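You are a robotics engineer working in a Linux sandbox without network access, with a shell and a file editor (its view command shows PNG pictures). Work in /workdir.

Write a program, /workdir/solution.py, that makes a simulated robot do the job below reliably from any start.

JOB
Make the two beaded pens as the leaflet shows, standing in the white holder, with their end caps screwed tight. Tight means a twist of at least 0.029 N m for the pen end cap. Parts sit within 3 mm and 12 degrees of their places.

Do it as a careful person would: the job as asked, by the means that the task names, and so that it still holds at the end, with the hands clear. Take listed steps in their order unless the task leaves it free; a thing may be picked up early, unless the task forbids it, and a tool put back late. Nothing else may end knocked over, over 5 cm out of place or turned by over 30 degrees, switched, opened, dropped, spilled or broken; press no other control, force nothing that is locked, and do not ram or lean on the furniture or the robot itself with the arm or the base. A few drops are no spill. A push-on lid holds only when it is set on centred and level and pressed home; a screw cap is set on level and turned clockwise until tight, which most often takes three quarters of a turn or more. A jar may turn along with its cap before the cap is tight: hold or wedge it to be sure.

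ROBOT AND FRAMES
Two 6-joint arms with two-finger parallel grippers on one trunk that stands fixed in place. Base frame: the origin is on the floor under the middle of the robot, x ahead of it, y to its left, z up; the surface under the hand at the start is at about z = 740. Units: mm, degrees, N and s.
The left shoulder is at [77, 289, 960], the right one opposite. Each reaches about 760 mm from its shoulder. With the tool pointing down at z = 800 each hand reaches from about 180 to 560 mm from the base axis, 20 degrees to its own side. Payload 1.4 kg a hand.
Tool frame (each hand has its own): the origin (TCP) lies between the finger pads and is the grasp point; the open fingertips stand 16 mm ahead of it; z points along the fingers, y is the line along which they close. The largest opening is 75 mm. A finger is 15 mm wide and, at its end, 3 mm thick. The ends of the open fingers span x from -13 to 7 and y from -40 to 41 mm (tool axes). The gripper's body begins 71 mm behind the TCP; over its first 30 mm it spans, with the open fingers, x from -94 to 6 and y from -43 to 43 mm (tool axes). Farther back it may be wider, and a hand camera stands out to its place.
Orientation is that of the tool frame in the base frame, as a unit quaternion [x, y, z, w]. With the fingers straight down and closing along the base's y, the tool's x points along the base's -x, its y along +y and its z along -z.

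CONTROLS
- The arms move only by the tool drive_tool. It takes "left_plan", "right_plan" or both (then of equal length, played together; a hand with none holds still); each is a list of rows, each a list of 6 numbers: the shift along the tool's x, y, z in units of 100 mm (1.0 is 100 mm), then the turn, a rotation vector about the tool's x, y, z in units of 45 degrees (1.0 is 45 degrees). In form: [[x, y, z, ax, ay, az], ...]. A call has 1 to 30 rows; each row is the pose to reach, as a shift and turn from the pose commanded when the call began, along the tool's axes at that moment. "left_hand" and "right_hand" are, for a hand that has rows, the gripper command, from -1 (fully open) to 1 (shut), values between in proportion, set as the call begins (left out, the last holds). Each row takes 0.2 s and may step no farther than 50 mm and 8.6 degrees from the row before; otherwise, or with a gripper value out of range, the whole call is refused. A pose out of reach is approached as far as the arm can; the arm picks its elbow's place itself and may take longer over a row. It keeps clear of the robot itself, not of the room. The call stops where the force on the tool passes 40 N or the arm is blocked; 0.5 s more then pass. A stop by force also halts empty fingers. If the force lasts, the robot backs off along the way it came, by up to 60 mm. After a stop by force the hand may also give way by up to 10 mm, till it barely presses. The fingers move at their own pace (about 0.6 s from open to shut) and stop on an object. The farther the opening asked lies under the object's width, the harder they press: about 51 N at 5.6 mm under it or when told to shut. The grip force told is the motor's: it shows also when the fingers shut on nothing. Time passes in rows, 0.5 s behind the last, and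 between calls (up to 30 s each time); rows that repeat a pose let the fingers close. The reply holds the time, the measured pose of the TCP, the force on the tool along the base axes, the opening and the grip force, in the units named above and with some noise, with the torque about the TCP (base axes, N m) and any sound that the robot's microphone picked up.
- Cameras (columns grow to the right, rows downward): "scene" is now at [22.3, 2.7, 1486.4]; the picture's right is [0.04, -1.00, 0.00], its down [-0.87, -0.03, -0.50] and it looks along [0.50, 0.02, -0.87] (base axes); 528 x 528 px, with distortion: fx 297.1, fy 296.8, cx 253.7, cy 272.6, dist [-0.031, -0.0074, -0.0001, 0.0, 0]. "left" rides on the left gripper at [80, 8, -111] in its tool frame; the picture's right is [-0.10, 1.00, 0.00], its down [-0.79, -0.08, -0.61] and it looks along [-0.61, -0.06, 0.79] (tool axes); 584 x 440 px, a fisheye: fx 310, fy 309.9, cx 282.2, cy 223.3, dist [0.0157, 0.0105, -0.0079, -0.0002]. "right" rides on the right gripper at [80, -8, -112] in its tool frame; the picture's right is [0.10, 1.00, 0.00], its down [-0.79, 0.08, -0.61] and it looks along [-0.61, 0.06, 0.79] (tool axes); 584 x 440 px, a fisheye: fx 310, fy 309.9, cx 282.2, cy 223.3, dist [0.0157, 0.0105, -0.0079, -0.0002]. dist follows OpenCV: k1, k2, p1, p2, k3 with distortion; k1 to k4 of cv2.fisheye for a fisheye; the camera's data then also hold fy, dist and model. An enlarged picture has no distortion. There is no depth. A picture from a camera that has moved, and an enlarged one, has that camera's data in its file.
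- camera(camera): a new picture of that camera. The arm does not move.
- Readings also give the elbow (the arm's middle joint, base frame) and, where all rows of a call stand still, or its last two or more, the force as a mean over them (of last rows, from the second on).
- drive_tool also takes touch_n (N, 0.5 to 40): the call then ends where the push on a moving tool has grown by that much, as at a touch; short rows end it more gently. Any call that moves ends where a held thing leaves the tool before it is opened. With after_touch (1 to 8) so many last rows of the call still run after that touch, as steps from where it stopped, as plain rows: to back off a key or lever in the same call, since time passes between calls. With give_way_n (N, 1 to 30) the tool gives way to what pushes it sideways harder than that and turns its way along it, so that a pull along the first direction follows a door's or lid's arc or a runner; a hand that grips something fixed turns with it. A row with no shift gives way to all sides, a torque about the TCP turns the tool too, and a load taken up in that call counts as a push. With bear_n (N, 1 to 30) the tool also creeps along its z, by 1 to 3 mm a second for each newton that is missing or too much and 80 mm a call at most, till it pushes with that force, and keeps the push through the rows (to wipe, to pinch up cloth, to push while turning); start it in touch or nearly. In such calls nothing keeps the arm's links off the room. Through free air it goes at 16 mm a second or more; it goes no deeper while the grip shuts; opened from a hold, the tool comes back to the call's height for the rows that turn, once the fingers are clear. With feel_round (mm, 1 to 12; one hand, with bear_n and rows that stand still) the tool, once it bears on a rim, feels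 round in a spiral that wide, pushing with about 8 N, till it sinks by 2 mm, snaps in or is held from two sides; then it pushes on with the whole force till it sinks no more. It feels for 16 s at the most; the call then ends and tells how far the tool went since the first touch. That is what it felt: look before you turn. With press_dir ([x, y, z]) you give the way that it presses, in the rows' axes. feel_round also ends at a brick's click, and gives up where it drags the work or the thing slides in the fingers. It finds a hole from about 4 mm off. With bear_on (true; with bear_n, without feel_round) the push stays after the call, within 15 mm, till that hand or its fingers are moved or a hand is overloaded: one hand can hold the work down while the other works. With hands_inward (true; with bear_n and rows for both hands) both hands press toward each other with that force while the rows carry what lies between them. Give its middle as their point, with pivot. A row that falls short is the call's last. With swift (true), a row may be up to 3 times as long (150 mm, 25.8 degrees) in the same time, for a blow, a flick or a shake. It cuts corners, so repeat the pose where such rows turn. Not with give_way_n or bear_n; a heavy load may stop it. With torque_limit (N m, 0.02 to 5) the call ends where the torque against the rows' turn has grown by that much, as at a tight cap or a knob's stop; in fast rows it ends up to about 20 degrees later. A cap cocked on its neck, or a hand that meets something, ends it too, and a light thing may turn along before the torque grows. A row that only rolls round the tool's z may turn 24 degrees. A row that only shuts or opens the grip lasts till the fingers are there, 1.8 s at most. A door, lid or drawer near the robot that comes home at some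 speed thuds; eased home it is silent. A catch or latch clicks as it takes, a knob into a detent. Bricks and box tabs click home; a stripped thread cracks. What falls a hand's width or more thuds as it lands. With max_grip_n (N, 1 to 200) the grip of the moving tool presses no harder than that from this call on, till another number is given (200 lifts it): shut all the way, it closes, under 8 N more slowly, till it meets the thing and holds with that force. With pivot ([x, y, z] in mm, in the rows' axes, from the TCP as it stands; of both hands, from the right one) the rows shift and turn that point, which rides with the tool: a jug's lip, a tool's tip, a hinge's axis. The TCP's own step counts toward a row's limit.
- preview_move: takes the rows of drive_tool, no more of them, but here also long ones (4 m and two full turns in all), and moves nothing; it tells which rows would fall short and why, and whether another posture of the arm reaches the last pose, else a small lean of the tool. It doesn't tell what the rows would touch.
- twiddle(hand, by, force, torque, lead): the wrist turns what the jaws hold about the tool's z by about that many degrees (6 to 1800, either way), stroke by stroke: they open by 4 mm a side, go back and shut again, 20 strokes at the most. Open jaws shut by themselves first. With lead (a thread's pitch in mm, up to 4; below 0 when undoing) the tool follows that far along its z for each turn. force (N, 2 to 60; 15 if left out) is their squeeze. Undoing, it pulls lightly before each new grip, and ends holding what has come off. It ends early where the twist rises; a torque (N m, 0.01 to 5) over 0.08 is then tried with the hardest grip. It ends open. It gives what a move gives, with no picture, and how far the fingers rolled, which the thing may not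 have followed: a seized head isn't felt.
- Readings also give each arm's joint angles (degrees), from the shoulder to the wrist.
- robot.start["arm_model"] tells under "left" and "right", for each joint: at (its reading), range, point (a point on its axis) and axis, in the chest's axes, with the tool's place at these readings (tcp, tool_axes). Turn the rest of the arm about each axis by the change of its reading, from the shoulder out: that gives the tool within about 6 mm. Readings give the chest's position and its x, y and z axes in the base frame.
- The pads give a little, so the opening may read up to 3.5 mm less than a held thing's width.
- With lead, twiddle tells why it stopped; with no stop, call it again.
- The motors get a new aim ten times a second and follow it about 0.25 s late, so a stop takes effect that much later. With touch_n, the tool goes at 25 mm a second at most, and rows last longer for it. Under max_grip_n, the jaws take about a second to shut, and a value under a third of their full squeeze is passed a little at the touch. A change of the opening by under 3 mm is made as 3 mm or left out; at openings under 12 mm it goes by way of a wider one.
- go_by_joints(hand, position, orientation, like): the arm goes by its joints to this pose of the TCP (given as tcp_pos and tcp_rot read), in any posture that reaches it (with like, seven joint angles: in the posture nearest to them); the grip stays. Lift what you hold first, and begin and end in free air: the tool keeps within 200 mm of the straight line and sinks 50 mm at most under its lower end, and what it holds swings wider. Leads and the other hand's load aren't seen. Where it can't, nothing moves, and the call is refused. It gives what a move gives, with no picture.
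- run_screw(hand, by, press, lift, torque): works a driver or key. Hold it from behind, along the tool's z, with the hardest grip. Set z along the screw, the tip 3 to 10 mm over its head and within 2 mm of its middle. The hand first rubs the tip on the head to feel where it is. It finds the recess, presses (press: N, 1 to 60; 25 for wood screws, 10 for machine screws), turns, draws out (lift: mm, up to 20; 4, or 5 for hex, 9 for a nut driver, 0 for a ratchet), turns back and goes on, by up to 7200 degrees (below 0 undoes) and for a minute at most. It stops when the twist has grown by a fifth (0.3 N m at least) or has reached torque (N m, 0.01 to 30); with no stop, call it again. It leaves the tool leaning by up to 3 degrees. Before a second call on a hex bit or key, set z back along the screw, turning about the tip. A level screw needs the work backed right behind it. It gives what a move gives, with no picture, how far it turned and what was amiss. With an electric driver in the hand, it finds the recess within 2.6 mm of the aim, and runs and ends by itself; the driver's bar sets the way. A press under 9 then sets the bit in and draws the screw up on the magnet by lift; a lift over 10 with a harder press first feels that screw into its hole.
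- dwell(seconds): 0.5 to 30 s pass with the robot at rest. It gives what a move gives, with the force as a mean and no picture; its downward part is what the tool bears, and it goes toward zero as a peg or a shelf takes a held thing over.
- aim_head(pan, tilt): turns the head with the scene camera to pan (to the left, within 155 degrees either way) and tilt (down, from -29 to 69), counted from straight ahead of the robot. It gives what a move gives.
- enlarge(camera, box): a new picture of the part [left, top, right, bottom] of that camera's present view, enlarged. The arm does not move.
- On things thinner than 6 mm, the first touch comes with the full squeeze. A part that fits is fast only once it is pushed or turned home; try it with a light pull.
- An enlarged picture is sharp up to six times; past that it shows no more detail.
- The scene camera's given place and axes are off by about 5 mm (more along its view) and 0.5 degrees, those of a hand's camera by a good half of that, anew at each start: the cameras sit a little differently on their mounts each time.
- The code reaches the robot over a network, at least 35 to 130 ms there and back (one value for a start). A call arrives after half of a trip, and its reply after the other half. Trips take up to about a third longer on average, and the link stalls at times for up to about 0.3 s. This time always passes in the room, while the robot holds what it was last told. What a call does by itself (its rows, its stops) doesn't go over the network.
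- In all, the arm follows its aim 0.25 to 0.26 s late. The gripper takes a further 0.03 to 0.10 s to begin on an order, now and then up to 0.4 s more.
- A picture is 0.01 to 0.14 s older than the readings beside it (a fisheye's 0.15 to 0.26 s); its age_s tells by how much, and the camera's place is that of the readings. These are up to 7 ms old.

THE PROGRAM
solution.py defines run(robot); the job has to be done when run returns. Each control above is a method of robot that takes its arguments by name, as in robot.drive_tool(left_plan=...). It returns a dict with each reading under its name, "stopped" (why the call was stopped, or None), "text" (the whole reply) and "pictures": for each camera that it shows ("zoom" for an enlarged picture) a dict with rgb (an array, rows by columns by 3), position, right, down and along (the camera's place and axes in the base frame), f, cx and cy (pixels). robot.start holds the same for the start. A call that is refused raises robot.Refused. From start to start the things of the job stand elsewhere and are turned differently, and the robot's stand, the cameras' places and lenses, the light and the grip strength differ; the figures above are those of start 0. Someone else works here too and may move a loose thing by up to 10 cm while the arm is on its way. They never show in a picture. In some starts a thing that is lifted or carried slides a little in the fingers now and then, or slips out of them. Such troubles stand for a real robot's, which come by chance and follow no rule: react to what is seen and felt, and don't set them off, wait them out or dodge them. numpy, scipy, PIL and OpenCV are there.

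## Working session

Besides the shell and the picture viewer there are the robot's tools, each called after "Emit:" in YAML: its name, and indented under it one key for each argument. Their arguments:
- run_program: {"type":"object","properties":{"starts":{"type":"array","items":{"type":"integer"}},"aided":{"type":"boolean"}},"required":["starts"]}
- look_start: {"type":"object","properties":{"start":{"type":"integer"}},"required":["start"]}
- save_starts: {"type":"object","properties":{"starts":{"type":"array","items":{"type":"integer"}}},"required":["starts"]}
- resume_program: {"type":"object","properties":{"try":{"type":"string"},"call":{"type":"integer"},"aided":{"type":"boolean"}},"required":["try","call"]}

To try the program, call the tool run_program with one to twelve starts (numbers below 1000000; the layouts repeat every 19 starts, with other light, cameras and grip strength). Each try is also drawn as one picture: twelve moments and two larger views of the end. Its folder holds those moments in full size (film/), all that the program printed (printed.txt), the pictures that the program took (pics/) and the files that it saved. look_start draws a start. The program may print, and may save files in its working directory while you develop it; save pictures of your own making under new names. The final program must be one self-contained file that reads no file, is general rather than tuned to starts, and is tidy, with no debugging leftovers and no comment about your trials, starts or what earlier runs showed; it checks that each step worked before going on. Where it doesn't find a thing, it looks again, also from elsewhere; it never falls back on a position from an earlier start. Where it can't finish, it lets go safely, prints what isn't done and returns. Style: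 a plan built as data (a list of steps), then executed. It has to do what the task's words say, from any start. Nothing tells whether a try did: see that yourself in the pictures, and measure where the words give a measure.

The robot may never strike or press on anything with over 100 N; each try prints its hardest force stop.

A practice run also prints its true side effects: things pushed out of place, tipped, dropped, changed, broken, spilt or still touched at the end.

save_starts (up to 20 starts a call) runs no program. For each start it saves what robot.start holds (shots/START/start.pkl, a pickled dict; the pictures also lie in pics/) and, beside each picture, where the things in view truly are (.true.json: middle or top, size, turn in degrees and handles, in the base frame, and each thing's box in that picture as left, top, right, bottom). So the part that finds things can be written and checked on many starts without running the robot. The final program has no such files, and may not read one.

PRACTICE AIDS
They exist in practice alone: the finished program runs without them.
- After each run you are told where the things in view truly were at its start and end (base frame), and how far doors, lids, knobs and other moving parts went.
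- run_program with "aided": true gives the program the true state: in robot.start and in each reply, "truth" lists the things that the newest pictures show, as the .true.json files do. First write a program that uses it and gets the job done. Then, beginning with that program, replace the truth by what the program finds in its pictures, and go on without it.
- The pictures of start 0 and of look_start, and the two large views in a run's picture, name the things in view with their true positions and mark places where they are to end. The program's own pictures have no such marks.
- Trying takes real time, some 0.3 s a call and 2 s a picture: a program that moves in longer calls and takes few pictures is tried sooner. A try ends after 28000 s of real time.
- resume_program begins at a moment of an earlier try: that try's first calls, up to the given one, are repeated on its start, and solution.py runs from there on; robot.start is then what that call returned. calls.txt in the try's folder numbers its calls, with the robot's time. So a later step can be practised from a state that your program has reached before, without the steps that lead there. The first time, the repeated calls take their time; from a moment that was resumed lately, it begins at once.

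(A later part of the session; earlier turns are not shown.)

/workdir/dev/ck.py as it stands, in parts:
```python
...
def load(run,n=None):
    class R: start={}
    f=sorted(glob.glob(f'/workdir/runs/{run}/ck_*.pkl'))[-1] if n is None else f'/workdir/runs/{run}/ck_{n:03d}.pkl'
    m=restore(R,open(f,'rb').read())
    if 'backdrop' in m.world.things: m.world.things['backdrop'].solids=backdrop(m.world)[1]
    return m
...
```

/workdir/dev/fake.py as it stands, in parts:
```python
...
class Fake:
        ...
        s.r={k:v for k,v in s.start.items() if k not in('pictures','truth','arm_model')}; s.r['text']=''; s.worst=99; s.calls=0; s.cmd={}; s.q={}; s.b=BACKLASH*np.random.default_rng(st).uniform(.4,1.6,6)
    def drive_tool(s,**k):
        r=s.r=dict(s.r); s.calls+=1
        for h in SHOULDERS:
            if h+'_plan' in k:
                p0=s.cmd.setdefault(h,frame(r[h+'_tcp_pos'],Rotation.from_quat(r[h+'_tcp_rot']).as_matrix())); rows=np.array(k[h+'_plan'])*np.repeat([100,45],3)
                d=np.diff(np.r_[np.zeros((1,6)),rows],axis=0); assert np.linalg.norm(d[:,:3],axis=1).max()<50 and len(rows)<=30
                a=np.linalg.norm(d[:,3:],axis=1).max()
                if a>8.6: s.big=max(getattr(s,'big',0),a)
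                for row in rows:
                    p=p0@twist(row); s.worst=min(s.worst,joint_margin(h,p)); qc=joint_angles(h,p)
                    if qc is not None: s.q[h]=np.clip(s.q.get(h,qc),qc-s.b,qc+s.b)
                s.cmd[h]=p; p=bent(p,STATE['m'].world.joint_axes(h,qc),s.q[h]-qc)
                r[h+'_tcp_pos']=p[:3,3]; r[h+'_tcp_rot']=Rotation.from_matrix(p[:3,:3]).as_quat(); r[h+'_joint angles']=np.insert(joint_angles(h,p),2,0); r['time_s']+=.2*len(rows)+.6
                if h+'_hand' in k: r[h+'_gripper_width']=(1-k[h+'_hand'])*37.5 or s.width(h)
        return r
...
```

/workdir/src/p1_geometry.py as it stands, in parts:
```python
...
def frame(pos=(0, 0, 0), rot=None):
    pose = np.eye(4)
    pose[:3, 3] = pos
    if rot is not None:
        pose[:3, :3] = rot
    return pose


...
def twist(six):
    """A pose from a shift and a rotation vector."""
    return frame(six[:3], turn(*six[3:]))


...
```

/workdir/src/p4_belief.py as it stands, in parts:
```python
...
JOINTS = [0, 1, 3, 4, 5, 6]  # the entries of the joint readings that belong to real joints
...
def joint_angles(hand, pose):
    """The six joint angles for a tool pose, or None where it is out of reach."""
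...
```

Emit:
run_program:
  starts: [63,64,65,66,70,61,57,59]
  aided: true

```text
start 63: the program ran to its end; ended at 161 s after 113 calls; force stops 0; side effects: none; picture: runs/021_start63/film.png
truly, at the start (base frame, mm): pen holder middle [517.0, 18.0, 760.0], turned 133.0 degrees; beadable pen middle [322.0, 70.0, 764.0], turned -150.0 degrees; faceted bead middle [317.0, -117.0, 769.0], turned -139.0 degrees; round bead middle [439.0, -89.0, 769.0], turned -139.0 degrees; beadable pen middle [344.0, 32.0, 764.0], turned -150.0 degrees; round bead middle [357.0, -162.0, 769.0], turned -139.0 degrees; star bead middle [399.0, -45.0, 774.0], turned -139.0 degrees; pen end cap middle [398.0, -126.0, 769.0], turned -139.0 degrees; heart bead middle [358.0, -81.0, 774.0], turned -139.0 degrees; pin board middle [378.0, -103.0, 754.0], turned -139.0 degrees; pen rest middle [336.0, 52.0, 752.0], turned -150.0 degrees; capsule leaflet middle [404.0, -362.0, 873.0], turned 45.0 degrees
truly, at the end (base frame, mm): pen holder middle [517.0, 18.0, 760.0], turned 133.0 degrees; beadable pen middle [489.0, 47.0, 822.0], turned -13.0 degrees; round bead middle [489.0, 47.0, 833.0], turned -159.0 degrees; faceted bead middle [317.0, -117.0, 769.0], turned -138.0 degrees; flower bead middle [560.0, 177.0, 774.0], turned -144.0 degrees; round bead middle [439.0, -89.0, 769.0], turned -139.0 degrees; beadable pen middle [344.0, 32.0, 764.0], turned 167.0 degrees; round bead middle [357.0, -162.0, 769.0], turned -139.0 degrees; star bead middle [399.0, -45.0, 774.0], turned -139.0 degrees; faceted bead middle [594.0, 128.0, 769.0], turned -144.0 degrees; round bead middle [648.0, 242.0, 769.0], turned -144.0 degrees; pen end cap middle [604.0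, 209.0, 769.0], turned -144.0 degrees; pen end cap middle [398.0, -126.0, 769.0], turned -139.0 degrees; heart bead middle [358.0, -81.0, 774.0], turned -139.0 degrees; pin board middle [378.0, -103.0, 754.0], turned -139.0 degrees; pen rest middle [336.0, 52.0, 752.0], turned -150.0 degrees
110 thread ['right', 'beige faceted', 'pink pen'] the fingers missed the beige faceted

start 64: the program ran to its end; ended at 257 s after 204 calls; force stops 0; side effects: pen bead beige is still touched; picture: runs/021_start64/film.png
truly, at the start (base frame, mm): pen holder middle [564.0, 39.0, 760.0], turned -75.0 degrees; beadable pen middle [384.0, 36.0, 764.0], turned -73.0 degrees; round bead middle [580.0, 326.0, 769.0], turned -68.0 degrees; faceted bead middle [450.0, -205.0, 769.0], turned -112.0 degrees; flower bead middle [544.0, 253.0, 774.0], turned -68.0 degrees; round bead middle [546.0, -125.0, 769.0], turned -112.0 degrees; beadable pen middle [426.0, 49.0, 764.0], turned -73.0 degrees; round bead middle [505.0, -227.0, 769.0], turned -112.0 degrees; star bead middle [490.0, -103.0, 774.0], turned -112.0 degrees; faceted bead middle [600.0, 275.0, 769.0], turned -68.0 degrees; round bead middle [504.0, 355.0, 769.0], turned -68.0 degrees; pen end cap middle [524.0, 304.0, 769.0], turned -68.0 degrees; pen end cap middle [526.0, -176.0, 769.0], turned -112.0 degrees; short divider middle [440.0, -670.0, 764.0], turned -90.0 degrees; long divider middle [480.0, -670.0, 764.0], turned -90.0 degrees; short divider middle [520.0, -670.0, 764.0], turned -90.0 degrees
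truly, at the end (base frame, mm): pen holder middle [564.0, 39.0, 760.0], turned -75.0 degrees; beadable pen middle [554.0, 77.0, 822.0], turned 27.0 degrees; round bead middle [554.0, 77.0, 833.0], turned -97.0 degrees; faceted bead middle [555.0, 79.0, 911.0], turned -81.0 degrees; flower bead middle [544.0, 253.0, 774.0], turned -68.0 degrees; round bead middle [546.0, -125.0, 769.0], turned -112.0 degrees; beadable pen middle [425.0, 49.0, 764.0], turned -133.0 degrees; round bead middle [505.0, -227.0, 769.0], turned -112.0 degrees; star bead middle [490.0, -103.0, 774.0], turned -112.0 degrees; faceted bead middle [600.0, 275.0, 769.0], turned -68.0 degrees; round bead middle [504.0, 355.0, 769.0], turned -68.0 degrees; pen end cap middle [524.0, 304.0, 769.0], turned -68.0 degrees; pen end cap middle [525.0, -176.0, 769.0], turned -112.0 degrees; pen rest middle [403.0, 45.0, 752.0], turned -73.0 degrees; pin board middle [552.0, 315.0, 754.0], turned -68.0 degrees; heart bead middle [470.0, -154.0, 774.0], turned -112.0 degrees
201 thread ['right', 'beige faceted', 'pink pen'] the beige faceted does not come over the rod

start 65: the program ran to its end; ended at 304 s after 233 calls; force stops 0; side effects: pen bead pink is still touched; picture: runs/021_start65/film.png
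truly, at the start (base frame, mm): pen holder middle [551.0, -87.0, 760.0], turned -8.0 degrees; beadable pen middle [385.0, 13.0, 764.0], turned -79.0 degrees; round bead middle [487.0, 233.0, 769.0], turned -100.0 degrees; faceted bead middle [459.0, -286.0, 769.0], turned -89.0 degrees; flower bead middle [419.0, 190.0, 774.0], turned -100.0 degrees; round bead middle [517.0, -175.0, 769.0], turned -89.0 degrees; beadable pen middle [428.0, 22.0, 764.0], turned -79.0 degrees; round bead middle [519.0, -285.0, 769.0], turned -89.0 degrees; star bead middle [457.0, -176.0, 774.0], turned -89.0 degrees; faceted bead middle [478.0, 179.0, 769.0], turned -100.0 degrees; round bead middle [437.0, 298.0, 769.0], turned -100.0 degrees; pen end cap middle [428.0, 243.0, 769.0], turned -100.0 degrees; pen end cap middle [518.0, -230.0, 769.0], turned -89.0 degrees; heart bead middle [458.0, -231.0, 774.0], turned -89.0 degrees; pin board middle [488.0, -231.0, 754.0], turned -89.0 degrees; cube bead middle [496.0, 288.0, 768.0], turned -100.0 degrees
truly, at the end (base frame, mm): pen holder middle [551.0, -87.0, 760.0], turned -9.0 degrees; beadable pen middle [511.0, -81.0, 822.0], turned 37.0 degrees; round bead middle [511.0, -80.0, 833.0], turned -130.0 degrees; faceted bead middle [512.0, -81.0, 847.0], turned -94.0 degrees; flower bead middle [511.0, -80.0, 866.0], turned -42.0 degrees; round bead middle [512.0, -82.0, 920.0], turned -75.0 degrees; beadable pen middle [427.0, 21.0, 764.0], turned -145.0 degrees; round bead middle [519.0, -285.0, 769.0], turned -89.0 degrees; star bead middle [457.0, -176.0, 774.0], turned -89.0 degrees; faceted bead middle [478.0, 179.0, 769.0], turned -100.0 degrees; round bead middle [437.0, 298.0, 769.0], turned -100.0 degrees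; pen end cap middle [428.0, 243.0, 769.0], turned -100.0 degrees; pen end cap middle [518.0, -230.0, 769.0], turned -89.0 degrees; pen rest middle [405.0, 20.0, 752.0], turned -79.0 degrees; heart bead middle [458.0, -231.0, 774.0], turned -89.0 degrees; pin board middle [488.0, -231.0, 754.0], turned -89.0 degrees
230 thread ['right', 'pink round', 'pink pen'] the pink round is not where it was

start 66: the program ran to its end; ended at 58 s after 47 calls; force stops 0; side effects: none; picture: runs/021_start66/film.png
truly, at the start (base frame, mm): pen holder middle [505.0, 85.0, 760.0], turned -8.0 degrees; beadable pen middle [325.0, 37.0, 764.0], turned -77.0 degrees; round bead middle [442.0, 273.0, 769.0], turned -79.0 degrees; faceted bead middle [434.0, -245.0, 769.0], turned -106.0 degrees; flower bead middle [394.0, 208.0, 774.0], turned -79.0 degrees; round bead middle [521.0, -155.0, 769.0], turned -106.0 degrees; beadable pen middle [368.0, 47.0, 764.0], turned -77.0 degrees; round bead middle [492.0, -261.0, 769.0], turned -106.0 degrees; star bead middle [464.0, -139.0, 774.0], turned -106.0 degrees; faceted bead middle [453.0, 219.0, 769.0], turned -79.0 degrees; round bead middle [373.0, 315.0, 769.0], turned -79.0 degrees; pen end cap middle [383.0, 261.0, 769.0], turned -79.0 degrees; pen end cap middle [507.0, -208.0, 769.0], turned -106.0 degrees; pen rest middle [346.0, 45.0, 752.0], turned -77.0 degrees; heart bead middle [449.0, -192.0, 774.0], turned -106.0 degrees; pin board middle [413.0, 267.0, 754.0], turned -79.0 degrees
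truly, at the end (base frame, mm): pen holder middle [505.0, 85.0, 760.0], turned -8.0 degrees; beadable pen middle [325.0, 37.0, 764.0], turned -77.0 degrees; round bead middle [442.0, 273.0, 769.0], turned -79.0 degrees; faceted bead middle [434.0, -245.0, 769.0], turned -106.0 degrees; round bead middle [521.0, -155.0, 769.0], turned -106.0 degrees; beadable pen middle [368.0, 47.0, 764.0], turned -77.0 degrees; round bead middle [492.0, -261.0, 769.0], turned -106.0 degrees; star bead middle [464.0, -139.0, 774.0], turned -106.0 degrees; round bead middle [373.0, 315.0, 769.0], turned -79.0 degrees; pen end cap middle [507.0, -208.0, 769.0], turned -106.0 degrees; pen rest middle [346.0, 45.0, 752.0], turned -77.0 degrees; heart bead middle [449.0, -192.0, 774.0], turned -106.0 degrees; pin board middle [478.0, -200.0, 754.0], turned -106.0 degrees; pin board middle [413.0, 267.0, 754.0], turned -79.0 degrees; cube bead middle [432.0, 327.0, 768.0], turned -79.0 degrees; capsule leaflet middle [691.0, -220.0, 873.0], turned 90.0 degrees
44 stand_pen ['pink pen'] the fingers don't come round the pink pen

start 70: the program ran to its end; ended at 1411 s after 919 calls; force stops 0; side effects: none; picture: runs/021_start70/film.png
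truly, at the start (base frame, mm): pen holder middle [554.0, 18.0, 760.0], turned -56.0 degrees; beadable pen middle [396.0, -14.0, 764.0], turned -92.0 degrees; round bead middle [529.0, 233.0, 769.0], turned -105.0 degrees; faceted bead middle [491.0, -305.0, 769.0], turned -97.0 degrees; flower bead middle [457.0, 195.0, 774.0], turned -105.0 degrees; round bead middle [564.0, -202.0, 769.0], turned -97.0 degrees; beadable pen middle [440.0, -16.0, 764.0], turned -92.0 degrees; round bead middle [551.0, -312.0, 769.0], turned -97.0 degrees; star bead middle [504.0, -195.0, 774.0], turned -97.0 degrees; faceted bead middle [515.0, 179.0, 769.0], turned -105.0 degrees; round bead middle [485.0, 301.0, 769.0], turned -105.0 degrees; pen end cap middle [471.0, 248.0, 769.0], turned -105.0 degrees; pen end cap middle [557.0, -257.0, 769.0], turned -97.0 degrees; cube bead middle [543.0, 286.0, 768.0], turned -105.0 degrees; pin board middle [500.0, 240.0, 754.0], turned -105.0 degrees; short divider middle [440.0, -720.0, 764.0], turned -90.0 degrees
truly, at the end (base frame, mm): pen holder middle [555.0, 18.0, 760.0], turned -56.0 degrees; beadable pen middle [531.0, 51.0, 822.0], turned -51.0 degrees; round bead middle [531.0, 52.0, 833.0], turned -129.0 degrees; faceted bead middle [530.0, 51.0, 847.0], turned -84.0 degrees; flower bead middle [529.0, 52.0, 866.0], turned -29.0 degrees; round bead middle [529.0, 52.0, 885.0], turned -77.0 degrees; beadable pen middle [575.0, -15.0, 822.0], turned -33.0 degrees; round bead middle [576.0, -14.0, 833.0], turned -73.0 degrees; star bead middle [575.0, -14.0, 852.0], turned -149.0 degrees; faceted bead middle [574.0, -14.0, 871.0], turned -101.0 degrees; round bead middle [574.0, -13.0, 885.0], turned -140.0 degrees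; pen end cap middle [528.0, 52.0, 898.0], turned 135.0 degrees; pen end cap middle [573.0, -14.0, 898.0], turned -157.0 degrees; heart bead middle [492.0, -276.0, 774.0], turned -90.0 degrees; cube bead middle [542.0, 286.0, 768.0], turned -105.0 degrees; pin board middle [500.0, 241.0, 754.0], turned -105.0 degrees
all done

start 61: the program ran to its end; ended at 144 s after 107 calls; force stops 0; side effects: pen bead white is still touched; picture: runs/021_start61/film.png
truly, at the start (base frame, mm): pen holder middle [544.0, -31.0, 760.0], turned 109.0 degrees; beadable pen middle [362.0, -42.0, 764.0], turned -86.0 degrees; round bead middle [522.0, 186.0, 769.0], turned -95.0 degrees; faceted bead middle [534.0, -331.0, 769.0], turned -84.0 degrees; flower bead middle [458.0, 137.0, 774.0], turned -95.0 degrees; round bead middle [582.0, -215.0, 769.0], turned -84.0 degrees; beadable pen middle [406.0, -39.0, 764.0], turned -86.0 degrees; round bead middle [594.0, -325.0, 769.0], turned -84.0 degrees; star bead middle [522.0, -222.0, 774.0], turned -84.0 degrees; faceted bead middle [517.0, 131.0, 769.0], turned -95.0 degrees; round bead middle [467.0, 246.0, 769.0], turned -95.0 degrees; pen end cap middle [462.0, 191.0, 769.0], turned -95.0 degrees; pen end cap middle [588.0, -270.0, 769.0], turned -84.0 degrees; cube bead middle [526.0, 241.0, 768.0], turned -95.0 degrees; pin board middle [492.0, 189.0, 754.0], turned -95.0 degrees; short divider middle [440.0, -720.0, 764.0], turned -90.0 degrees
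truly, at the end (base frame, mm): pen holder middle [544.0, -31.0, 760.0], turned 109.0 degrees; beadable pen middle [532.0, 6.0, 822.0], turned 56.0 degrees; round bead middle [536.0, 4.0, 905.0], turned -111.0 degrees; faceted bead middle [534.0, -331.0, 769.0], turned -84.0 degrees; flower bead middle [457.0, 137.0, 774.0], turned -95.0 degrees; round bead middle [582.0, -215.0, 769.0], turned -84.0 degrees; beadable pen middle [405.0, -39.0, 764.0], turned -93.0 degrees; round bead middle [594.0, -325.0, 769.0], turned -84.0 degrees; star bead middle [522.0, -222.0, 774.0], turned -84.0 degrees; faceted bead middle [517.0, 131.0, 769.0], turned -95.0 degrees; round bead middle [466.0, 246.0, 769.0], turned -95.0 degrees; pen end cap middle [462.0, 191.0, 769.0], turned -95.0 degrees; pen end cap middle [588.0, -270.0, 769.0], turned -84.0 degrees; pen rest middle [383.0, -38.0, 752.0], turned -86.0 degrees; pin board middle [492.0, 189.0, 754.0], turned -95.0 degrees; cube bead middle [526.0, 241.0, 768.0], turned -95.0 degrees
104 thread ['left', 'white round', 'pink pen'] the left arm is held up

start 57: the program ran to its end; ended at 216 s after 175 calls; force stops 0; side effects: pen bead beige is still touched; picture: runs/021_start57/film.png
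truly, at the start (base frame, mm): pen holder middle [479.0, 38.0, 760.0], turned 88.0 degrees; beadable pen middle [352.0, 37.0, 764.0], turned -94.0 degrees; round bead middle [499.0, 277.0, 769.0], turned -68.0 degrees; faceted bead middle [363.0, -255.0, 769.0], turned -79.0 degrees; flower bead middle [464.0, 204.0, 774.0], turned -68.0 degrees; round bead middle [401.0, -136.0, 769.0], turned -79.0 degrees; beadable pen middle [395.0, 34.0, 764.0], turned -94.0 degrees; round bead middle [422.0, -244.0, 769.0], turned -79.0 degrees; star bead middle [342.0, -147.0, 774.0], turned -79.0 degrees; faceted bead middle [520.0, 226.0, 769.0], turned -68.0 degrees; round bead middle [423.0, 305.0, 769.0], turned -68.0 degrees; pen end cap middle [443.0, 254.0, 769.0], turned -68.0 degrees; pen end cap middle [412.0, -190.0, 769.0], turned -79.0 degrees; heart bead middle [353.0, -201.0, 774.0], turned -79.0 degrees; pin board middle [382.0, -196.0, 754.0], turned -79.0 degrees; pen rest middle [374.0, 39.0, 752.0], turned -94.0 degrees
truly, at the end (base frame, mm): pen holder middle [479.0, 38.0, 760.0], turned 88.0 degrees; beadable pen middle [481.0, 78.0, 822.0], turned -45.0 degrees; round bead middle [481.0, 78.0, 833.0], turned -95.0 degrees; faceted bead middle [481.0, 79.0, 910.0], turned -10.0 degrees; flower bead middle [464.0, 204.0, 774.0], turned -68.0 degrees; round bead middle [401.0, -136.0, 769.0], turned -79.0 degrees; beadable pen middle [396.0, 34.0, 764.0], turned -113.0 degrees; round bead middle [422.0, -244.0, 769.0], turned -79.0 degrees; star bead middle [342.0, -147.0, 774.0], turned -79.0 degrees; faceted bead middle [520.0, 226.0, 769.0], turned -68.0 degrees; round bead middle [422.0, 305.0, 769.0], turned -68.0 degrees; pen end cap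 middle [443.0, 254.0, 769.0], turned -68.0 degrees; pen end cap middle [412.0, -190.0, 769.0], turned -79.0 degrees; pen rest middle [374.0, 39.0, 752.0], turned -94.0 degrees; pin board middle [471.0, 266.0, 754.0], turned -68.0 degrees; cube bead middle [478.0, 328.0, 768.0], turned -68.0 degrees
172 thread ['right', 'beige faceted', 'pink pen'] the beige faceted does not come over the rod

start 59: the program ran to its end; ended at 332 s after 268 calls; force stops 0; side effects: pen bead pink is still touched; picture: runs/021_start59/film.png
truly, at the start (base frame, mm): pen holder middle [488.0, 78.0, 760.0], turned 78.0 degrees; beadable pen middle [344.0, 128.0, 764.0], turned -83.0 degrees; round bead middle [537.0, 310.0, 769.0], turned -69.0 degrees; faceted bead middle [376.0, -201.0, 769.0], turned -120.0 degrees; flower bead middle [500.0, 238.0, 774.0], turned -69.0 degrees; round bead middle [483.0, -136.0, 769.0], turned -120.0 degrees; beadable pen middle [387.0, 133.0, 764.0], turned -83.0 degrees; round bead middle [428.0, -231.0, 769.0], turned -120.0 degrees; star bead middle [431.0, -106.0, 774.0], turned -120.0 degrees; faceted bead middle [557.0, 258.0, 769.0], turned -69.0 degrees; round bead middle [462.0, 340.0, 769.0], turned -69.0 degrees; pen end cap middle [481.0, 289.0, 769.0], turned -69.0 degrees; pen end cap middle [455.0, -183.0, 769.0], turned -120.0 degrees; pen rest middle [365.0, 134.0, 752.0], turned -83.0 degrees; short divider middle [390.0, -620.0, 764.0], turned -90.0 degrees; pin board middle [509.0, 299.0, 754.0], turned -69.0 degrees
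truly, at the end (base frame, mm): pen holder middle [488.0, 78.0, 760.0], turned 78.0 degrees; beadable pen middle [497.0, 117.0, 822.0], turned -35.0 degrees; round bead middle [497.0, 117.0, 833.0], turned -90.0 degrees; faceted bead middle [496.0, 116.0, 847.0], turned -77.0 degrees; flower bead middle [496.0, 117.0, 866.0], turned -24.0 degrees; round bead middle [497.0, 116.0, 908.0], turned -98.0 degrees; beadable pen middle [387.0, 133.0, 764.0], turned 109.0 degrees; round bead middle [427.0, -231.0, 769.0], turned -120.0 degrees; star bead middle [431.0, -106.0, 774.0], turned -120.0 degrees; faceted bead middle [556.0, 258.0, 769.0], turned -70.0 degrees; round bead middle [461.0, 340.0, 769.0], turned -70.0 degrees; pen end cap middle [480.0, 289.0, 769.0], turned -70.0 degrees; pen end cap middle [455.0, -183.0, 769.0], turned -120.0 degrees; pen rest middle [365.0, 134.0, 752.0], turned -83.0 degrees; pin board middle [509.0, 299.0, 754.0], turned -70.0 degrees; cube bead middle [518.0, 361.0, 768.0], turned -70.0 degrees
265 thread ['right', 'pink round', 'pink pen'] the pink round does not come over the rod
```

```bash
cd /workdir; for s in 57 59; do echo "#### $s"; tail -62 runs/021_start$s/log.txt | grep -v "held" | sed 's/ w .*//' | cut -c1-150 | tail -48; done
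```

```text
#### 57
135  179.5    fit right beige faceted OK 0.96 [ 0.19  0.07 -0.04 -0.13 -0.18  0.16]
136  181.4 play right 3  at [479.3  72.5 919.6] err [-1.12  1.62  1.25] 0.4 F [-1.1, -1.3, 0.0]
137  182.6 play right 3  at [477.6  70.6 916. ] err [-1.44  0.96 -1.71] 0.5 F [-0.4, -0.6, 0.8]
138  183.7 play right 3  at [479.6  72.8 920.1] err [-1.05  0.46 -6.21] 1.0 F [1.3, 1.0, -0.5]
139  184.9 play right 3  at [478.   71.2 920. ] err [-0.99  0.34 -5.4 ] 0.8 F [0.5, -0.2, -1.0]
140  186.0 play right 3  at [479.8  73.  923.5] err [-0.78  0.72 -2.86] 0.7 F [0.6, 1.1, 0.7]
141  187.2 play right 3  at [478.3  71.4 916.7] err [-0.17  0.99 -1.33] 0.3 F [0.6, -0.1, -0.1]
142  188.3 play right 3  at [478.3  71.9 920.2] err [-0.88  0.88 -5.89] 0.8 F [-1.3, 0.4, -0.2]
143  188.3    fit left pink pen OK 0.98 [ 0.07 -0.02  0.09 -0.02  0.01 -0.01]
143  188.3    fit left beige faceted OK 0.88 [ 0.    0.5  -0.84 -0.29  0.29  0.04]
144  188.3    fit right pink pen OK 0.95 [-0.36  0.01  0.01  0.03 -0.03 -0.05]
144  188.3    fit right beige faceted OK 0.93 [ 0.17  0.03 -0.03 -0.09 -0.14  0.22]
145  190.2 play right 3  at [479.6  73.1 920. ] err [-2.08  1.3  -6.28] 1.0 F [-0.5, -0.7, 0.0]
146  191.3 play right 3  at [478.6  71.8 920.9] err [-1.44  1.55 -4.49] 0.7 F [-0.6, -1.7, -0.8]
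147  192.4 play right 3  at [479.3  71.7 921.6] err [-1.84  0.48 -4.44] 1.0 F [-1.3, -0.3, -0.1]
148  193.6 play right 3  at [478.7  72.7 918.5] err [-1.36  0.81 -0.67] 0.4 F [0.2, 0.5, 1.2]
149  194.7 play right 3  at [478.8  72.2 917.5] err [-1.85  1.07 -1.66] 0.5 F [0.9, -0.6, 0.6]
150  195.8 play right 3  at [478.2  70.7 919.6] err [-1.73  0.26 -6.18] 0.9 F [-0.3, 0.1, 0.3]
151  197.0 play right 3  at [479.8  73.1 923.3] err [-1.13  0.01 -3.59] 0.8 F [-0.9, -0.4, -1.8]
152  198.1 play right 3  at [478.2  72.2 918.6] err [-0.72  0.91  0.05] 0.3 F [-0.5, -0.6, 0.3]
153  199.3 play right 3  at [478.5  71.4 919.8] err [-1.42  0.55  1.08] 0.4 F [-0.5, -0.5, 0.2]
154  200.4 play right 3  at [480.   73.  917.7] err [-0.55  0.31 -1.82] 0.5 F [0.5, -0.4, -0.3]
155  201.6 play right 3  at [477.9  71.7 918.6] err [-0.91  0.52 -7.56] 0.8 F [1.2, -0.4, -0.4]
156  202.7 play right 3  at [478.5  72.  920. ] err [-2.52  0.14 -7.05] 1.1 F [0.6, -0.1, 0.0]
157  202.7    fit left pink pen OK 1.00 [ 0.14 -0.05 -0.06 -0.01 -0.   -0.01]
157  202.7    fit left beige faceted OK 0.92 [ 0.38  0.19 -1.07 -0.28  0.24 -0.08]
158  202.7    fit right pink pen OK 0.97 [-0.72 -0.19 -0.15 -0.01  0.   -0.05]
158  202.7    fit right beige faceted OK 0.96 [ 0.16  0.06  0.01 -0.08 -0.11  0.23]
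159  204.4 play right 3  at [480.1  73.6 922.3] err [-2.05  1.28 -4.31] 0.7 F [0.3, 0.0, -0.2]
160  205.6 play right 3  at [479.1  71.7 920.2] err [-0.75  1.55  1.64] 0.6 F [1.0, -0.3, 0.4]
161  206.7 play right 3  at [479.5  72.7 918.5] err [-0.56  0.82 -0.65] 0.1 F [0.5, 0.6, -0.2]
162  207.9 play right 3  at [478.2  71.6 917.8] err [-0.6   0.86 -0.78] 0.3 F [-0.3, 0.2, 0.7]
163  209.0 play right 3  at [479.2  72.2 918.6] err [-1.4  -0.06 -7.42] 1.1 F [-0.1, -0.2, 0.2]
164  209.0    fit left pink pen OK 0.96 [ 0.03  0.02 -0.15  0.02  0.02 -0.01]
164  209.0    fit left beige faceted OK 0.93 [-0.17  0.21 -0.02 -0.19  0.12 -0.01]
165  209.0    fit right pink pen OK 0.95 [-0.14  0.11  0.16  0.04 -0.01 -0.04]
165  209.0    fit right beige faceted OK 0.98 [ 0.17  0.03 -0.03 -0.06 -0.12  0.22]
166  210.7 play right 3  at [479.7  73.  920.9] err [-1.94  0.94 -5.46] 0.7 F [1.0, 1.1, 0.5]
167  211.8 play right 3  at [479.   71.3 920.7] err [-1.01  0.67 -4.78] 0.6 F [0.5, -0.1, -0.7]
168  213.0 play right 3  at [479.4  72.7 922.3] err [-0.88 -0.1  -3.96] 0.6 F [1.0, 0.5, -0.5]
169  214.1 play right 3  at [478.6  72.8 920.5] err [-0.24  1.38  2.37] 0.4 F [-0.5, -0.1, 0.3]
170  215.3 play right 3  at [479.   72.3 920.5] err [-0.61  1.72  2.39] 0.6 F [-1.2, -0.2, 0.9]
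171  215.3    fit left pink pen OK 0.98 [ 0.07 -0.09  0.38 -0.03 -0.02 -0.01]
171  215.3    fit left beige faceted OK 0.89 [ 0.07  0.39  0.1  -0.07  0.03  0.06]
172  215.3    fit right pink pen OK 0.97 [-0.39  0.1  -0.15 -0.01 -0.01 -0.05]
172  215.3    fit right beige faceted OK 0.98 [ 0.14  0.01 -0.03 -0.06 -0.11  0.17]
172  215.3 TROUBLE the beige faceted does not come over the rod
172  215.3 CHECKPOINT trouble
#### 59
229  296.8    fit left pink round OK 1.00 [-0.06  0.19 -0.32 -0.29  0.2  -0.01]
230  296.8    fit right pink pen OK 0.98 [-0.44 -0.38  0.05 -0.12  0.06 -0.01]
230  296.8    fit right pink round OK 0.89 [-0.02  0.04  0.06 -0.   -0.03 -0.  ]
231  298.5 play right 3  at [494.5 112.6 917.5] err [ 1.03 -0.6   0.59] 0.1 F [-1.4, -1.3, -0.6]
232  299.6 play right 3  at [494.6 111.4 917.2] err [1.37 0.1  1.24] 0.2 F [0.2, -0.1, -0.7]
233  300.8 play right 3  at [493.6 112.7 917. ] err [ 0.04 -0.22  0.08] 0.3 F [-3.5, -3.8, -1.1]
234  302.0 play right 3  at [495.5 111.7 917.7] err [ 0.32 -0.2  -6.52] 0.5 F [0.2, -0.2, -0.1]
235  303.1 play right 3  at [493.5 110.7 918.4] err [ 0.46 -1.01 -4.84] 0.6 F [-2.3, -1.3, -1.4]
236  304.3 play right 3  at [495.6 113.1 922.1] err [ 0.67 -0.36 -2.78] 0.3 F [0.9, -0.2, -0.2]
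237  305.5 play right 3  at [494.8 111.5 920.2] err [1.44 0.84 4.21] 0.7 F [0.2, 0.7, -0.7]
238  305.5    fit left pink pen OK 0.97 [-0.04  0.2  -0.28  0.01  0.04  0.02]
238  305.5    fit left pink round OK 1.00 [-0.11  0.22 -0.15 -0.25 -0.12 -0.02]
239  305.5    fit right pink pen OK 1.00 [-0.2  -0.14  0.14  0.03 -0.01 -0.01]
239  305.5    fit right pink round OK 0.81 [ 0.01  0.01 -0.   -0.   -0.01 -0.  ]
240  307.2 play right 3  at [494.6 112.9 919. ] err [0.87 0.1  1.98] 0.4 F [-1.0, -0.9, -0.3]
241  308.3 play right 3  at [494.2 111.6 917.2] err [0.85 0.98 1.29] 0.3 F [-0.4, -1.1, -0.7]
242  309.5 play right 3  at [495.1 111.8 918. ] err [ 0.36 -0.11 -5.5 ] 0.8 F [-0.6, -0.2, -0.2]
243  310.7 play right 3  at [493.9 111.8 917. ] err [ 0.83 -0.02 -5.74] 0.4 F [1.1, 0.4, -0.7]
244  311.8 play right 3  at [494.3 111.3 917.5] err [ 0.12 -0.18 -6.93] 0.7 F [-0.5, 0.5, -0.8]
245  313.0 play right 3  at [495.9 113.3 921.5] err [ 1.13  0.02 -4.11] 0.5 F [0.5, 0.7, 0.5]
246  314.1 play right 3  at [493.7 111.7 917.1] err [1.29 0.71 0.08] 0.3 F [0.8, 0.4, 0.2]
247  315.3 play right 3  at [494.  110.8 917.7] err [-0.7  -0.8  -6.49] 0.9 F [0.9, 0.0, -0.1]
248  316.4 play right 3  at [495.9 113.1 919.6] err [ 0.37 -0.71 -5.97] 0.5 F [1.1, 0.5, 0.6]
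249  317.6 play right 3  at [493.7 110.8 918.6] err [ 0.19 -1.07 -5.26] 0.4 F [-0.4, 0.2, -0.2]
250  318.8 play right 3  at [495.9 112.8 924.9] err [ 0.69 -0.63 -0.41] 0.3 F [-0.5, 0.1, -0.4]
251  319.9 play right 3  at [496.  113.  921.7] err [2.21 0.88 4.56] 0.7 F [-0.4, 0.2, 1.1]
252  319.9    fit left pink pen OK 0.93 [ 0.35  0.11 -0.52  0.05  0.04  0.05]
252  319.9    fit left pink round OK 1.00 [ 0.    0.1  -0.42  0.24  0.32 -0.01]
253  319.9    fit right pink pen OK 1.00 [ 0.15  0.33  0.22  0.1  -0.05  0.  ]
253  319.9    fit right pink round OK 0.81 [-0.02  0.03  0.03 -0.   -0.02 -0.  ]
254  321.8 play right 3  at [493.6 110.5 915.4] err [ 1.62 -0.47  1.56] 0.2 F [2.6, 2.7, 0.5]
255  322.9 play right 3  at [494.9 112.6 916.9] err [ 0.77 -0.69 -5.94] 0.5 F [0.5, 0.4, 0.4]
256  324.1 play right 3  at [494.1 111.  919.4] err [ 0.51 -0.38 -4.67] 0.6 F [0.1, 0.1, -0.9]
257  325.2 play right 3  at [494.7 112.8 922. ] err [ 0.23 -0.61 -3.48] 0.7 F [-0.9, -0.8, 0.1]
258  326.4 play right 3  at [494.8 112.3 917.2] err [0.89 1.1  0.65] 0.4 F [-3.2, -2.8, -1.8]
259  326.4    fit left pink pen OK 0.98 [ 0.05  0.16 -0.01 -0.    0.05  0.03]
259  326.4    fit left pink round OK 1.00 [ 0.04  0.14  0.21 -0.13 -0.13 -0.01]
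260  326.4    fit right pink pen OK 0.98 [-0.53 -0.79  0.37 -0.15  0.13 -0.03]
260  326.4    fit right pink round OK 0.87 [-0.    0.01 -0.    0.   -0.01 -0.  ]
261  328.2 play right 3  at [494.3 113.  918.7] err [1.1  0.36 1.78] 0.2 F [-0.4, -0.1, 1.5]
262  329.4 play right 3  at [494.5 111.5 915.6] err [ 0.44  0.25 -1.01] 0.2 F [-0.6, 0.0, 0.5]
263  330.5 play right 3  at [494.7 112.1 918.7] err [ 0.69 -0.39 -6.33] 0.7 F [0.4, -1.0, -0.6]
264  330.5    fit left pink pen OK 0.91 [-0.03  0.15 -0.07 -0.    0.02  0.02]
264  330.5    fit left pink round OK 1.00 [ 0.06  0.09 -0.55 -0.24  0.05 -0.  ]
265  330.5    fit right pink pen OK 0.98 [-0.1   0.2   0.11  0.1  -0.04  0.  ]
265  330.5    fit right pink round OK 0.88 [ 0.01 -0.   -0.01 -0.   -0.01 -0.  ]
265  330.5 TROUBLE the pink round does not come over the rod
265  330.5 CHECKPOINT trouble
```

```bash
cd /workdir; cat > dev/jdata.py <<'E'
exec(open('/workdir/dev/ck.py').read())
import pickle
def rp(r,h): return frame(r[h+'_tcp_pos'],Rotation.from_quat(r[h+'_tcp_rot']).as_matrix())
def series(run,h):
    R=pickle.load(open(f'/workdir/runs/{run}/rec.pkl','rb')); cmd=rp(R[0][2],h); out=[]; prev=R[0][2]
    for n,(a,k,r) in enumerate(R):
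        if a=='drive_tool':
            if h+'_plan' in k:
                rows=np.array(k[h+'_plan'])*np.repeat([100,45],3); new=cmd@twist(rows[-1]); 
                qs=[joint_angles(h,p) for p in (cmd,new,rp(prev,h),rp(r,h))]
                if all(q is not None for q in qs): out.append((n,len(rows),*qs,np.take(r[h+'_joint angles'],JOINTS),r['stopped']))
                cmd=rp(r,h) if r['stopped'] else new
            prev=r
    return out
E
cat > /tmp/a.py <<'E'
exec(open('/workdir/dev/jdata.py').read())
for n,l,c0,c1,a0,a1,j,st in series('021_start57','right'):
    if 122<n<171: print(n,l,'dcmd',(c1-c0),'dact',(a1-a0),'err',c1-a1)
E
python3 /tmp/a.py; ls -l --time-style=full-iso runs/021_start70/ov_{010,100,200,300,400,500,600,700,800,900}.jpg runs/021_start*/log.txt 2>/dev/null | cut -c24-
```

```text
123 3 dcmd [ 0.   -0.    0.   -0.43  0.4  -0.  ] dact [ 0.03  0.33  0.11 -0.41  0.5  -0.01] err [ 0.1  -0.21 -0.04  0.21  0.1  -0.03]
124 3 dcmd [ 0.   -0.9  -0.01  0.59 -0.42  0.  ] dact [-0.09 -0.43 -0.03  0.55 -0.51 -0.21] err [ 0.19 -0.67 -0.02  0.25  0.19  0.18]
125 3 dcmd [-0.   -0.    0.   -0.48  0.   -0.  ] dact [ 0.   -0.17 -0.12  0.05 -0.02  0.01] err [ 0.19 -0.5   0.1  -0.29  0.21  0.16]
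126 3 dcmd [-0.    0.8  -0.02 -0.15 -0.    0.  ] dact [-0.01 -0.16  0.44 -0.67  0.02  0.06] err [ 0.2   0.46 -0.36  0.23  0.19  0.1 ]
127 3 dcmd [-0.    0.21 -0.    0.41 -0.    0.  ] dact [ 0.06  0.32 -0.07  0.24 -0.04 -0.01] err [ 0.15  0.35 -0.29  0.39  0.22  0.12]
128 3 dcmd [-0.    0.   -0.   -0.36  0.39 -0.  ] dact [ 0.06  0.52 -0.94  0.54  0.34 -0.05] err [ 0.09 -0.16  0.65 -0.51  0.27  0.16]
129 3 dcmd [ 0.    0.   -0.    0.16 -0.    0.  ] dact [ 0.    0.   -0.03  0.02  0.    0.  ] err [ 0.09 -0.16  0.68 -0.38  0.27  0.16]
130 3 dcmd [ 0.    0.   -0.    0.16 -0.    0.  ] dact [-0.    0.03  0.27 -0.03  0.04  0.02] err [ 0.09 -0.2   0.4  -0.19  0.24  0.14]
131 3 dcmd [ 0.  -0.8 -0.   0.   0.  -0. ] dact [-0.04 -0.2  -0.39  0.48  0.01 -0.05] err [ 0.14 -0.8   0.79 -0.67  0.22  0.18]
132 3 dcmd [-0.   -0.    0.   -0.43 -0.42 -0.  ] dact [ 0.05 -0.17  0.09 -0.52 -0.12  0.12] err [ 0.08 -0.63  0.71 -0.59 -0.07  0.06]
133 3 dcmd [ 0.    0.8  -0.02  0.55  0.35 -0.  ] dact [ 0.   -0.14  0.55 -0.13  0.04  0.03] err [0.09 0.31 0.14 0.09 0.23 0.03]
136 3 dcmd [-0.    0.   -0.   -0.38  0.42 -0.  ] dact [ 0.08  0.28 -0.35  0.14  0.54  0.07] err [ 0.    0.04  0.48 -0.42  0.11 -0.05]
137 3 dcmd [-0.    0.   -0.    0.44  0.    0.  ] dact [-0.03 -0.01  0.61  0.03 -0.02 -0.1 ] err [ 0.03  0.04 -0.13 -0.01  0.13  0.05]
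138 3 dcmd [ 0.   -0.79  0.01 -0.67 -0.32 -0.  ] dact [ 0.01 -0.03 -0.57 -0.21 -0.07  0.06] err [ 0.02 -0.72  0.45 -0.48 -0.13 -0.01]
139 3 dcmd [-0.    0.   -0.    0.57  0.   -0.  ] dact [ 0.02 -0.21  0.25  0.37  0.11  0.02] err [ 0.   -0.51  0.2  -0.28 -0.24 -0.04]
140 3 dcmd [ 0.    0.   -0.   -0.55 -0.    0.  ] dact [ 0.01  0.08 -0.7  -0.   -0.02 -0.02] err [-0.01 -0.59  0.9  -0.82 -0.22 -0.02]
141 3 dcmd [ 0.    0.81 -0.03  0.6   0.   -0.  ] dact [-0.03  0.19  0.97 -0.42 -0.06 -0.09] err [ 0.03  0.02 -0.09  0.2  -0.16  0.07]
142 3 dcmd [-0.   -0.82 -0.01 -0.11 -0.    0.  ] dact [ 0.03 -0.18 -0.37  0.3   0.02  0.14] err [-0.01 -0.61  0.27 -0.21 -0.18 -0.07]
145 3 dcmd [ 0.   -0.    0.   -0.53  0.55  0.  ] dact [-0.   -0.1   0.23 -0.57  0.14 -0.08] err [-0.01 -0.52  0.04 -0.17  0.23  0.01]
146 3 dcmd [ 0.    0.   -0.    0.57 -0.    0.  ] dact [-0.02 -0.14 -0.04  0.46  0.03  0.02] err [ 0.01 -0.37  0.08 -0.06  0.2   0.  ]
147 3 dcmd [-0.    0.   -0.   -0.38  0.   -0.  ] dact [-0.1   0.12 -0.35  0.2  -0.16 -0.05] err [ 0.1  -0.49  0.43 -0.63  0.35  0.05]
148 3 dcmd [-0.    0.75 -0.03  0.01 -0.44  0.  ] dact [ 0.13  0.    0.73 -0.75  0.03 -0.04] err [-0.03  0.26 -0.34  0.14 -0.11  0.09]
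149 3 dcmd [ 0.   -0.    0.    0.    0.36  0.  ] dact [-0.05 -0.05  0.31 -0.24  0.01  0.1 ] err [ 0.03  0.31 -0.65  0.38  0.23 -0.01]
150 3 dcmd [ 0.   -0.76 -0.    0.35  0.    0.  ] dact [-0.06 -0.11 -0.38  0.73 -0.01 -0.06] err [ 0.09 -0.34 -0.27 -0.01  0.24  0.06]
151 3 dcmd [ 0.    0.   -0.   -0.61 -0.45 -0.  ] dact [ 0.04  0.05 -0.67 -0.06 -0.07  0.14] err [ 0.05 -0.39  0.4  -0.57 -0.14 -0.09]
152 3 dcmd [ 0.    0.81 -0.03  0.57  0.   -0.  ] dact [ 0.01  0.18  0.55 -0.13 -0.13 -0.14] err [ 0.04  0.24 -0.19  0.14 -0.    0.05]
153 3 dcmd [-0.   -0.    0.   -0.11  0.34  0.  ] dact [-0.04 -0.19  0.09  0.02  0.15  0.03] err [ 0.08  0.43 -0.28  0.    0.19  0.02]
154 3 dcmd [-0.   -0.    0.   -0.46 -0.36 -0.  ] dact [-0.07  0.42 -0.16 -0.49 -0.35 -0.11] err [ 0.15  0.01 -0.11  0.03  0.18  0.13]
155 3 dcmd [ 0.   -0.82  0.    0.7   0.    0.  ] dact [ 0.08 -0.25  0.1   0.56  0.15  0.07] err [ 0.07 -0.55 -0.21  0.17  0.04  0.06]
156 3 dcmd [-0.    0.    0.   -0.52  0.31 -0.  ] dact [ 0.06 -0.21  0.17 -0.27  0.27  0.06] err [ 0.   -0.34 -0.38 -0.08  0.07  0.  ]
159 3 dcmd [ 0.    0.   -0.   -0.16  0.35  0.  ] dact [ 0.03 -0.26  0.03 -0.43  0.27  0.02] err [-0.03 -0.08 -0.41  0.2   0.15 -0.02]
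160 3 dcmd [-0.    0.73 -0.01  0.7  -0.    0.  ] dact [-0.11  0.13  0.03  0.46 -0.13  0.01] err [ 0.08  0.52 -0.44  0.44  0.27 -0.03]
161 3 dcmd [-0.    0.   -0.   -0.34 -0.4  -0.  ] dact [ 0.05  0.3  -0.14 -0.16  0.03  0.04] err [ 0.02  0.22 -0.3   0.27 -0.16 -0.08]
162 3 dcmd [-0.   0.  -0.   0.4  0.  -0. ] dact [ 0.01  0.3  -0.58  0.91  0.03  0.04] err [ 0.01 -0.08  0.28 -0.24 -0.18 -0.12]
163 3 dcmd [-0.   -0.7   0.01 -0.5  -0.    0.  ] dact [-0.01 -0.12  0.17 -0.41 -0.04 -0.15] err [ 0.03 -0.66  0.12 -0.33 -0.15  0.04]
166 3 dcmd [ 0.    0.   -0.   -0.2   0.34  0.  ] dact [ 0.06 -0.57  0.76 -0.91  0.14 -0.06] err [-0.03 -0.09 -0.64  0.38  0.05  0.1 ]
167 3 dcmd [ 0.    0.   -0.    0.56 -0.    0.  ] dact [-0.11  0.1  -0.31  0.7  -0.05  0.1 ] err [ 0.07 -0.19 -0.33  0.23  0.1   0.  ]
168 3 dcmd [-0.   -0.    0.   -0.43 -0.5  -0.  ] dact [ 0.01 -0.03 -0.17 -0.15 -0.24  0.04] err [ 0.07 -0.16 -0.16 -0.05 -0.16 -0.04]
169 3 dcmd [ 0.    0.79 -0.01  0.4   0.   -0.  ] dact [ 0.08  0.16  0.03  0.07  0.04 -0.04] err [-0.02  0.47 -0.2   0.28 -0.2   0.  ]
170 3 dcmd [-0.    0.   -0.    0.    0.39  0.  ] dact [-0.07 -0.01  0.02 -0.01 -0.04 -0.06] err [ 0.06  0.48 -0.22  0.29  0.23  0.06]
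t  23333 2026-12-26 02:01:56.551321653 +0000 runs/021_start57/log.txt
t  37010 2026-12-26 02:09:16.083128775 +0000 runs/021_start59/log.txt
t  13491 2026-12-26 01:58:31.989367096 +0000 runs/021_start61/log.txt
t  14942 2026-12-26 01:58:10.272338660 +0000 runs/021_start63/log.txt
t  27953 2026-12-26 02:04:49.345235204 +0000 runs/021_start64/log.txt
t  31546 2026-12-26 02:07:31.571594474 +0000 runs/021_start65/log.txt
t   5205 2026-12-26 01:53:17.766243665 +0000 runs/021_start66/log.txt
t 123823 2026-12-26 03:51:39.520997927 +0000 runs/021_start70/log.txt
t  54079 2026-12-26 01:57:04.291097643 +0000 runs/021_start70/ov_100.jpg
t  44718 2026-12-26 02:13:52.730436865 +0000 runs/021_start70/ov_300.jpg
t  31035 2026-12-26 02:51:02.271046014 +0000 runs/021_start70/ov_500.jpg
```

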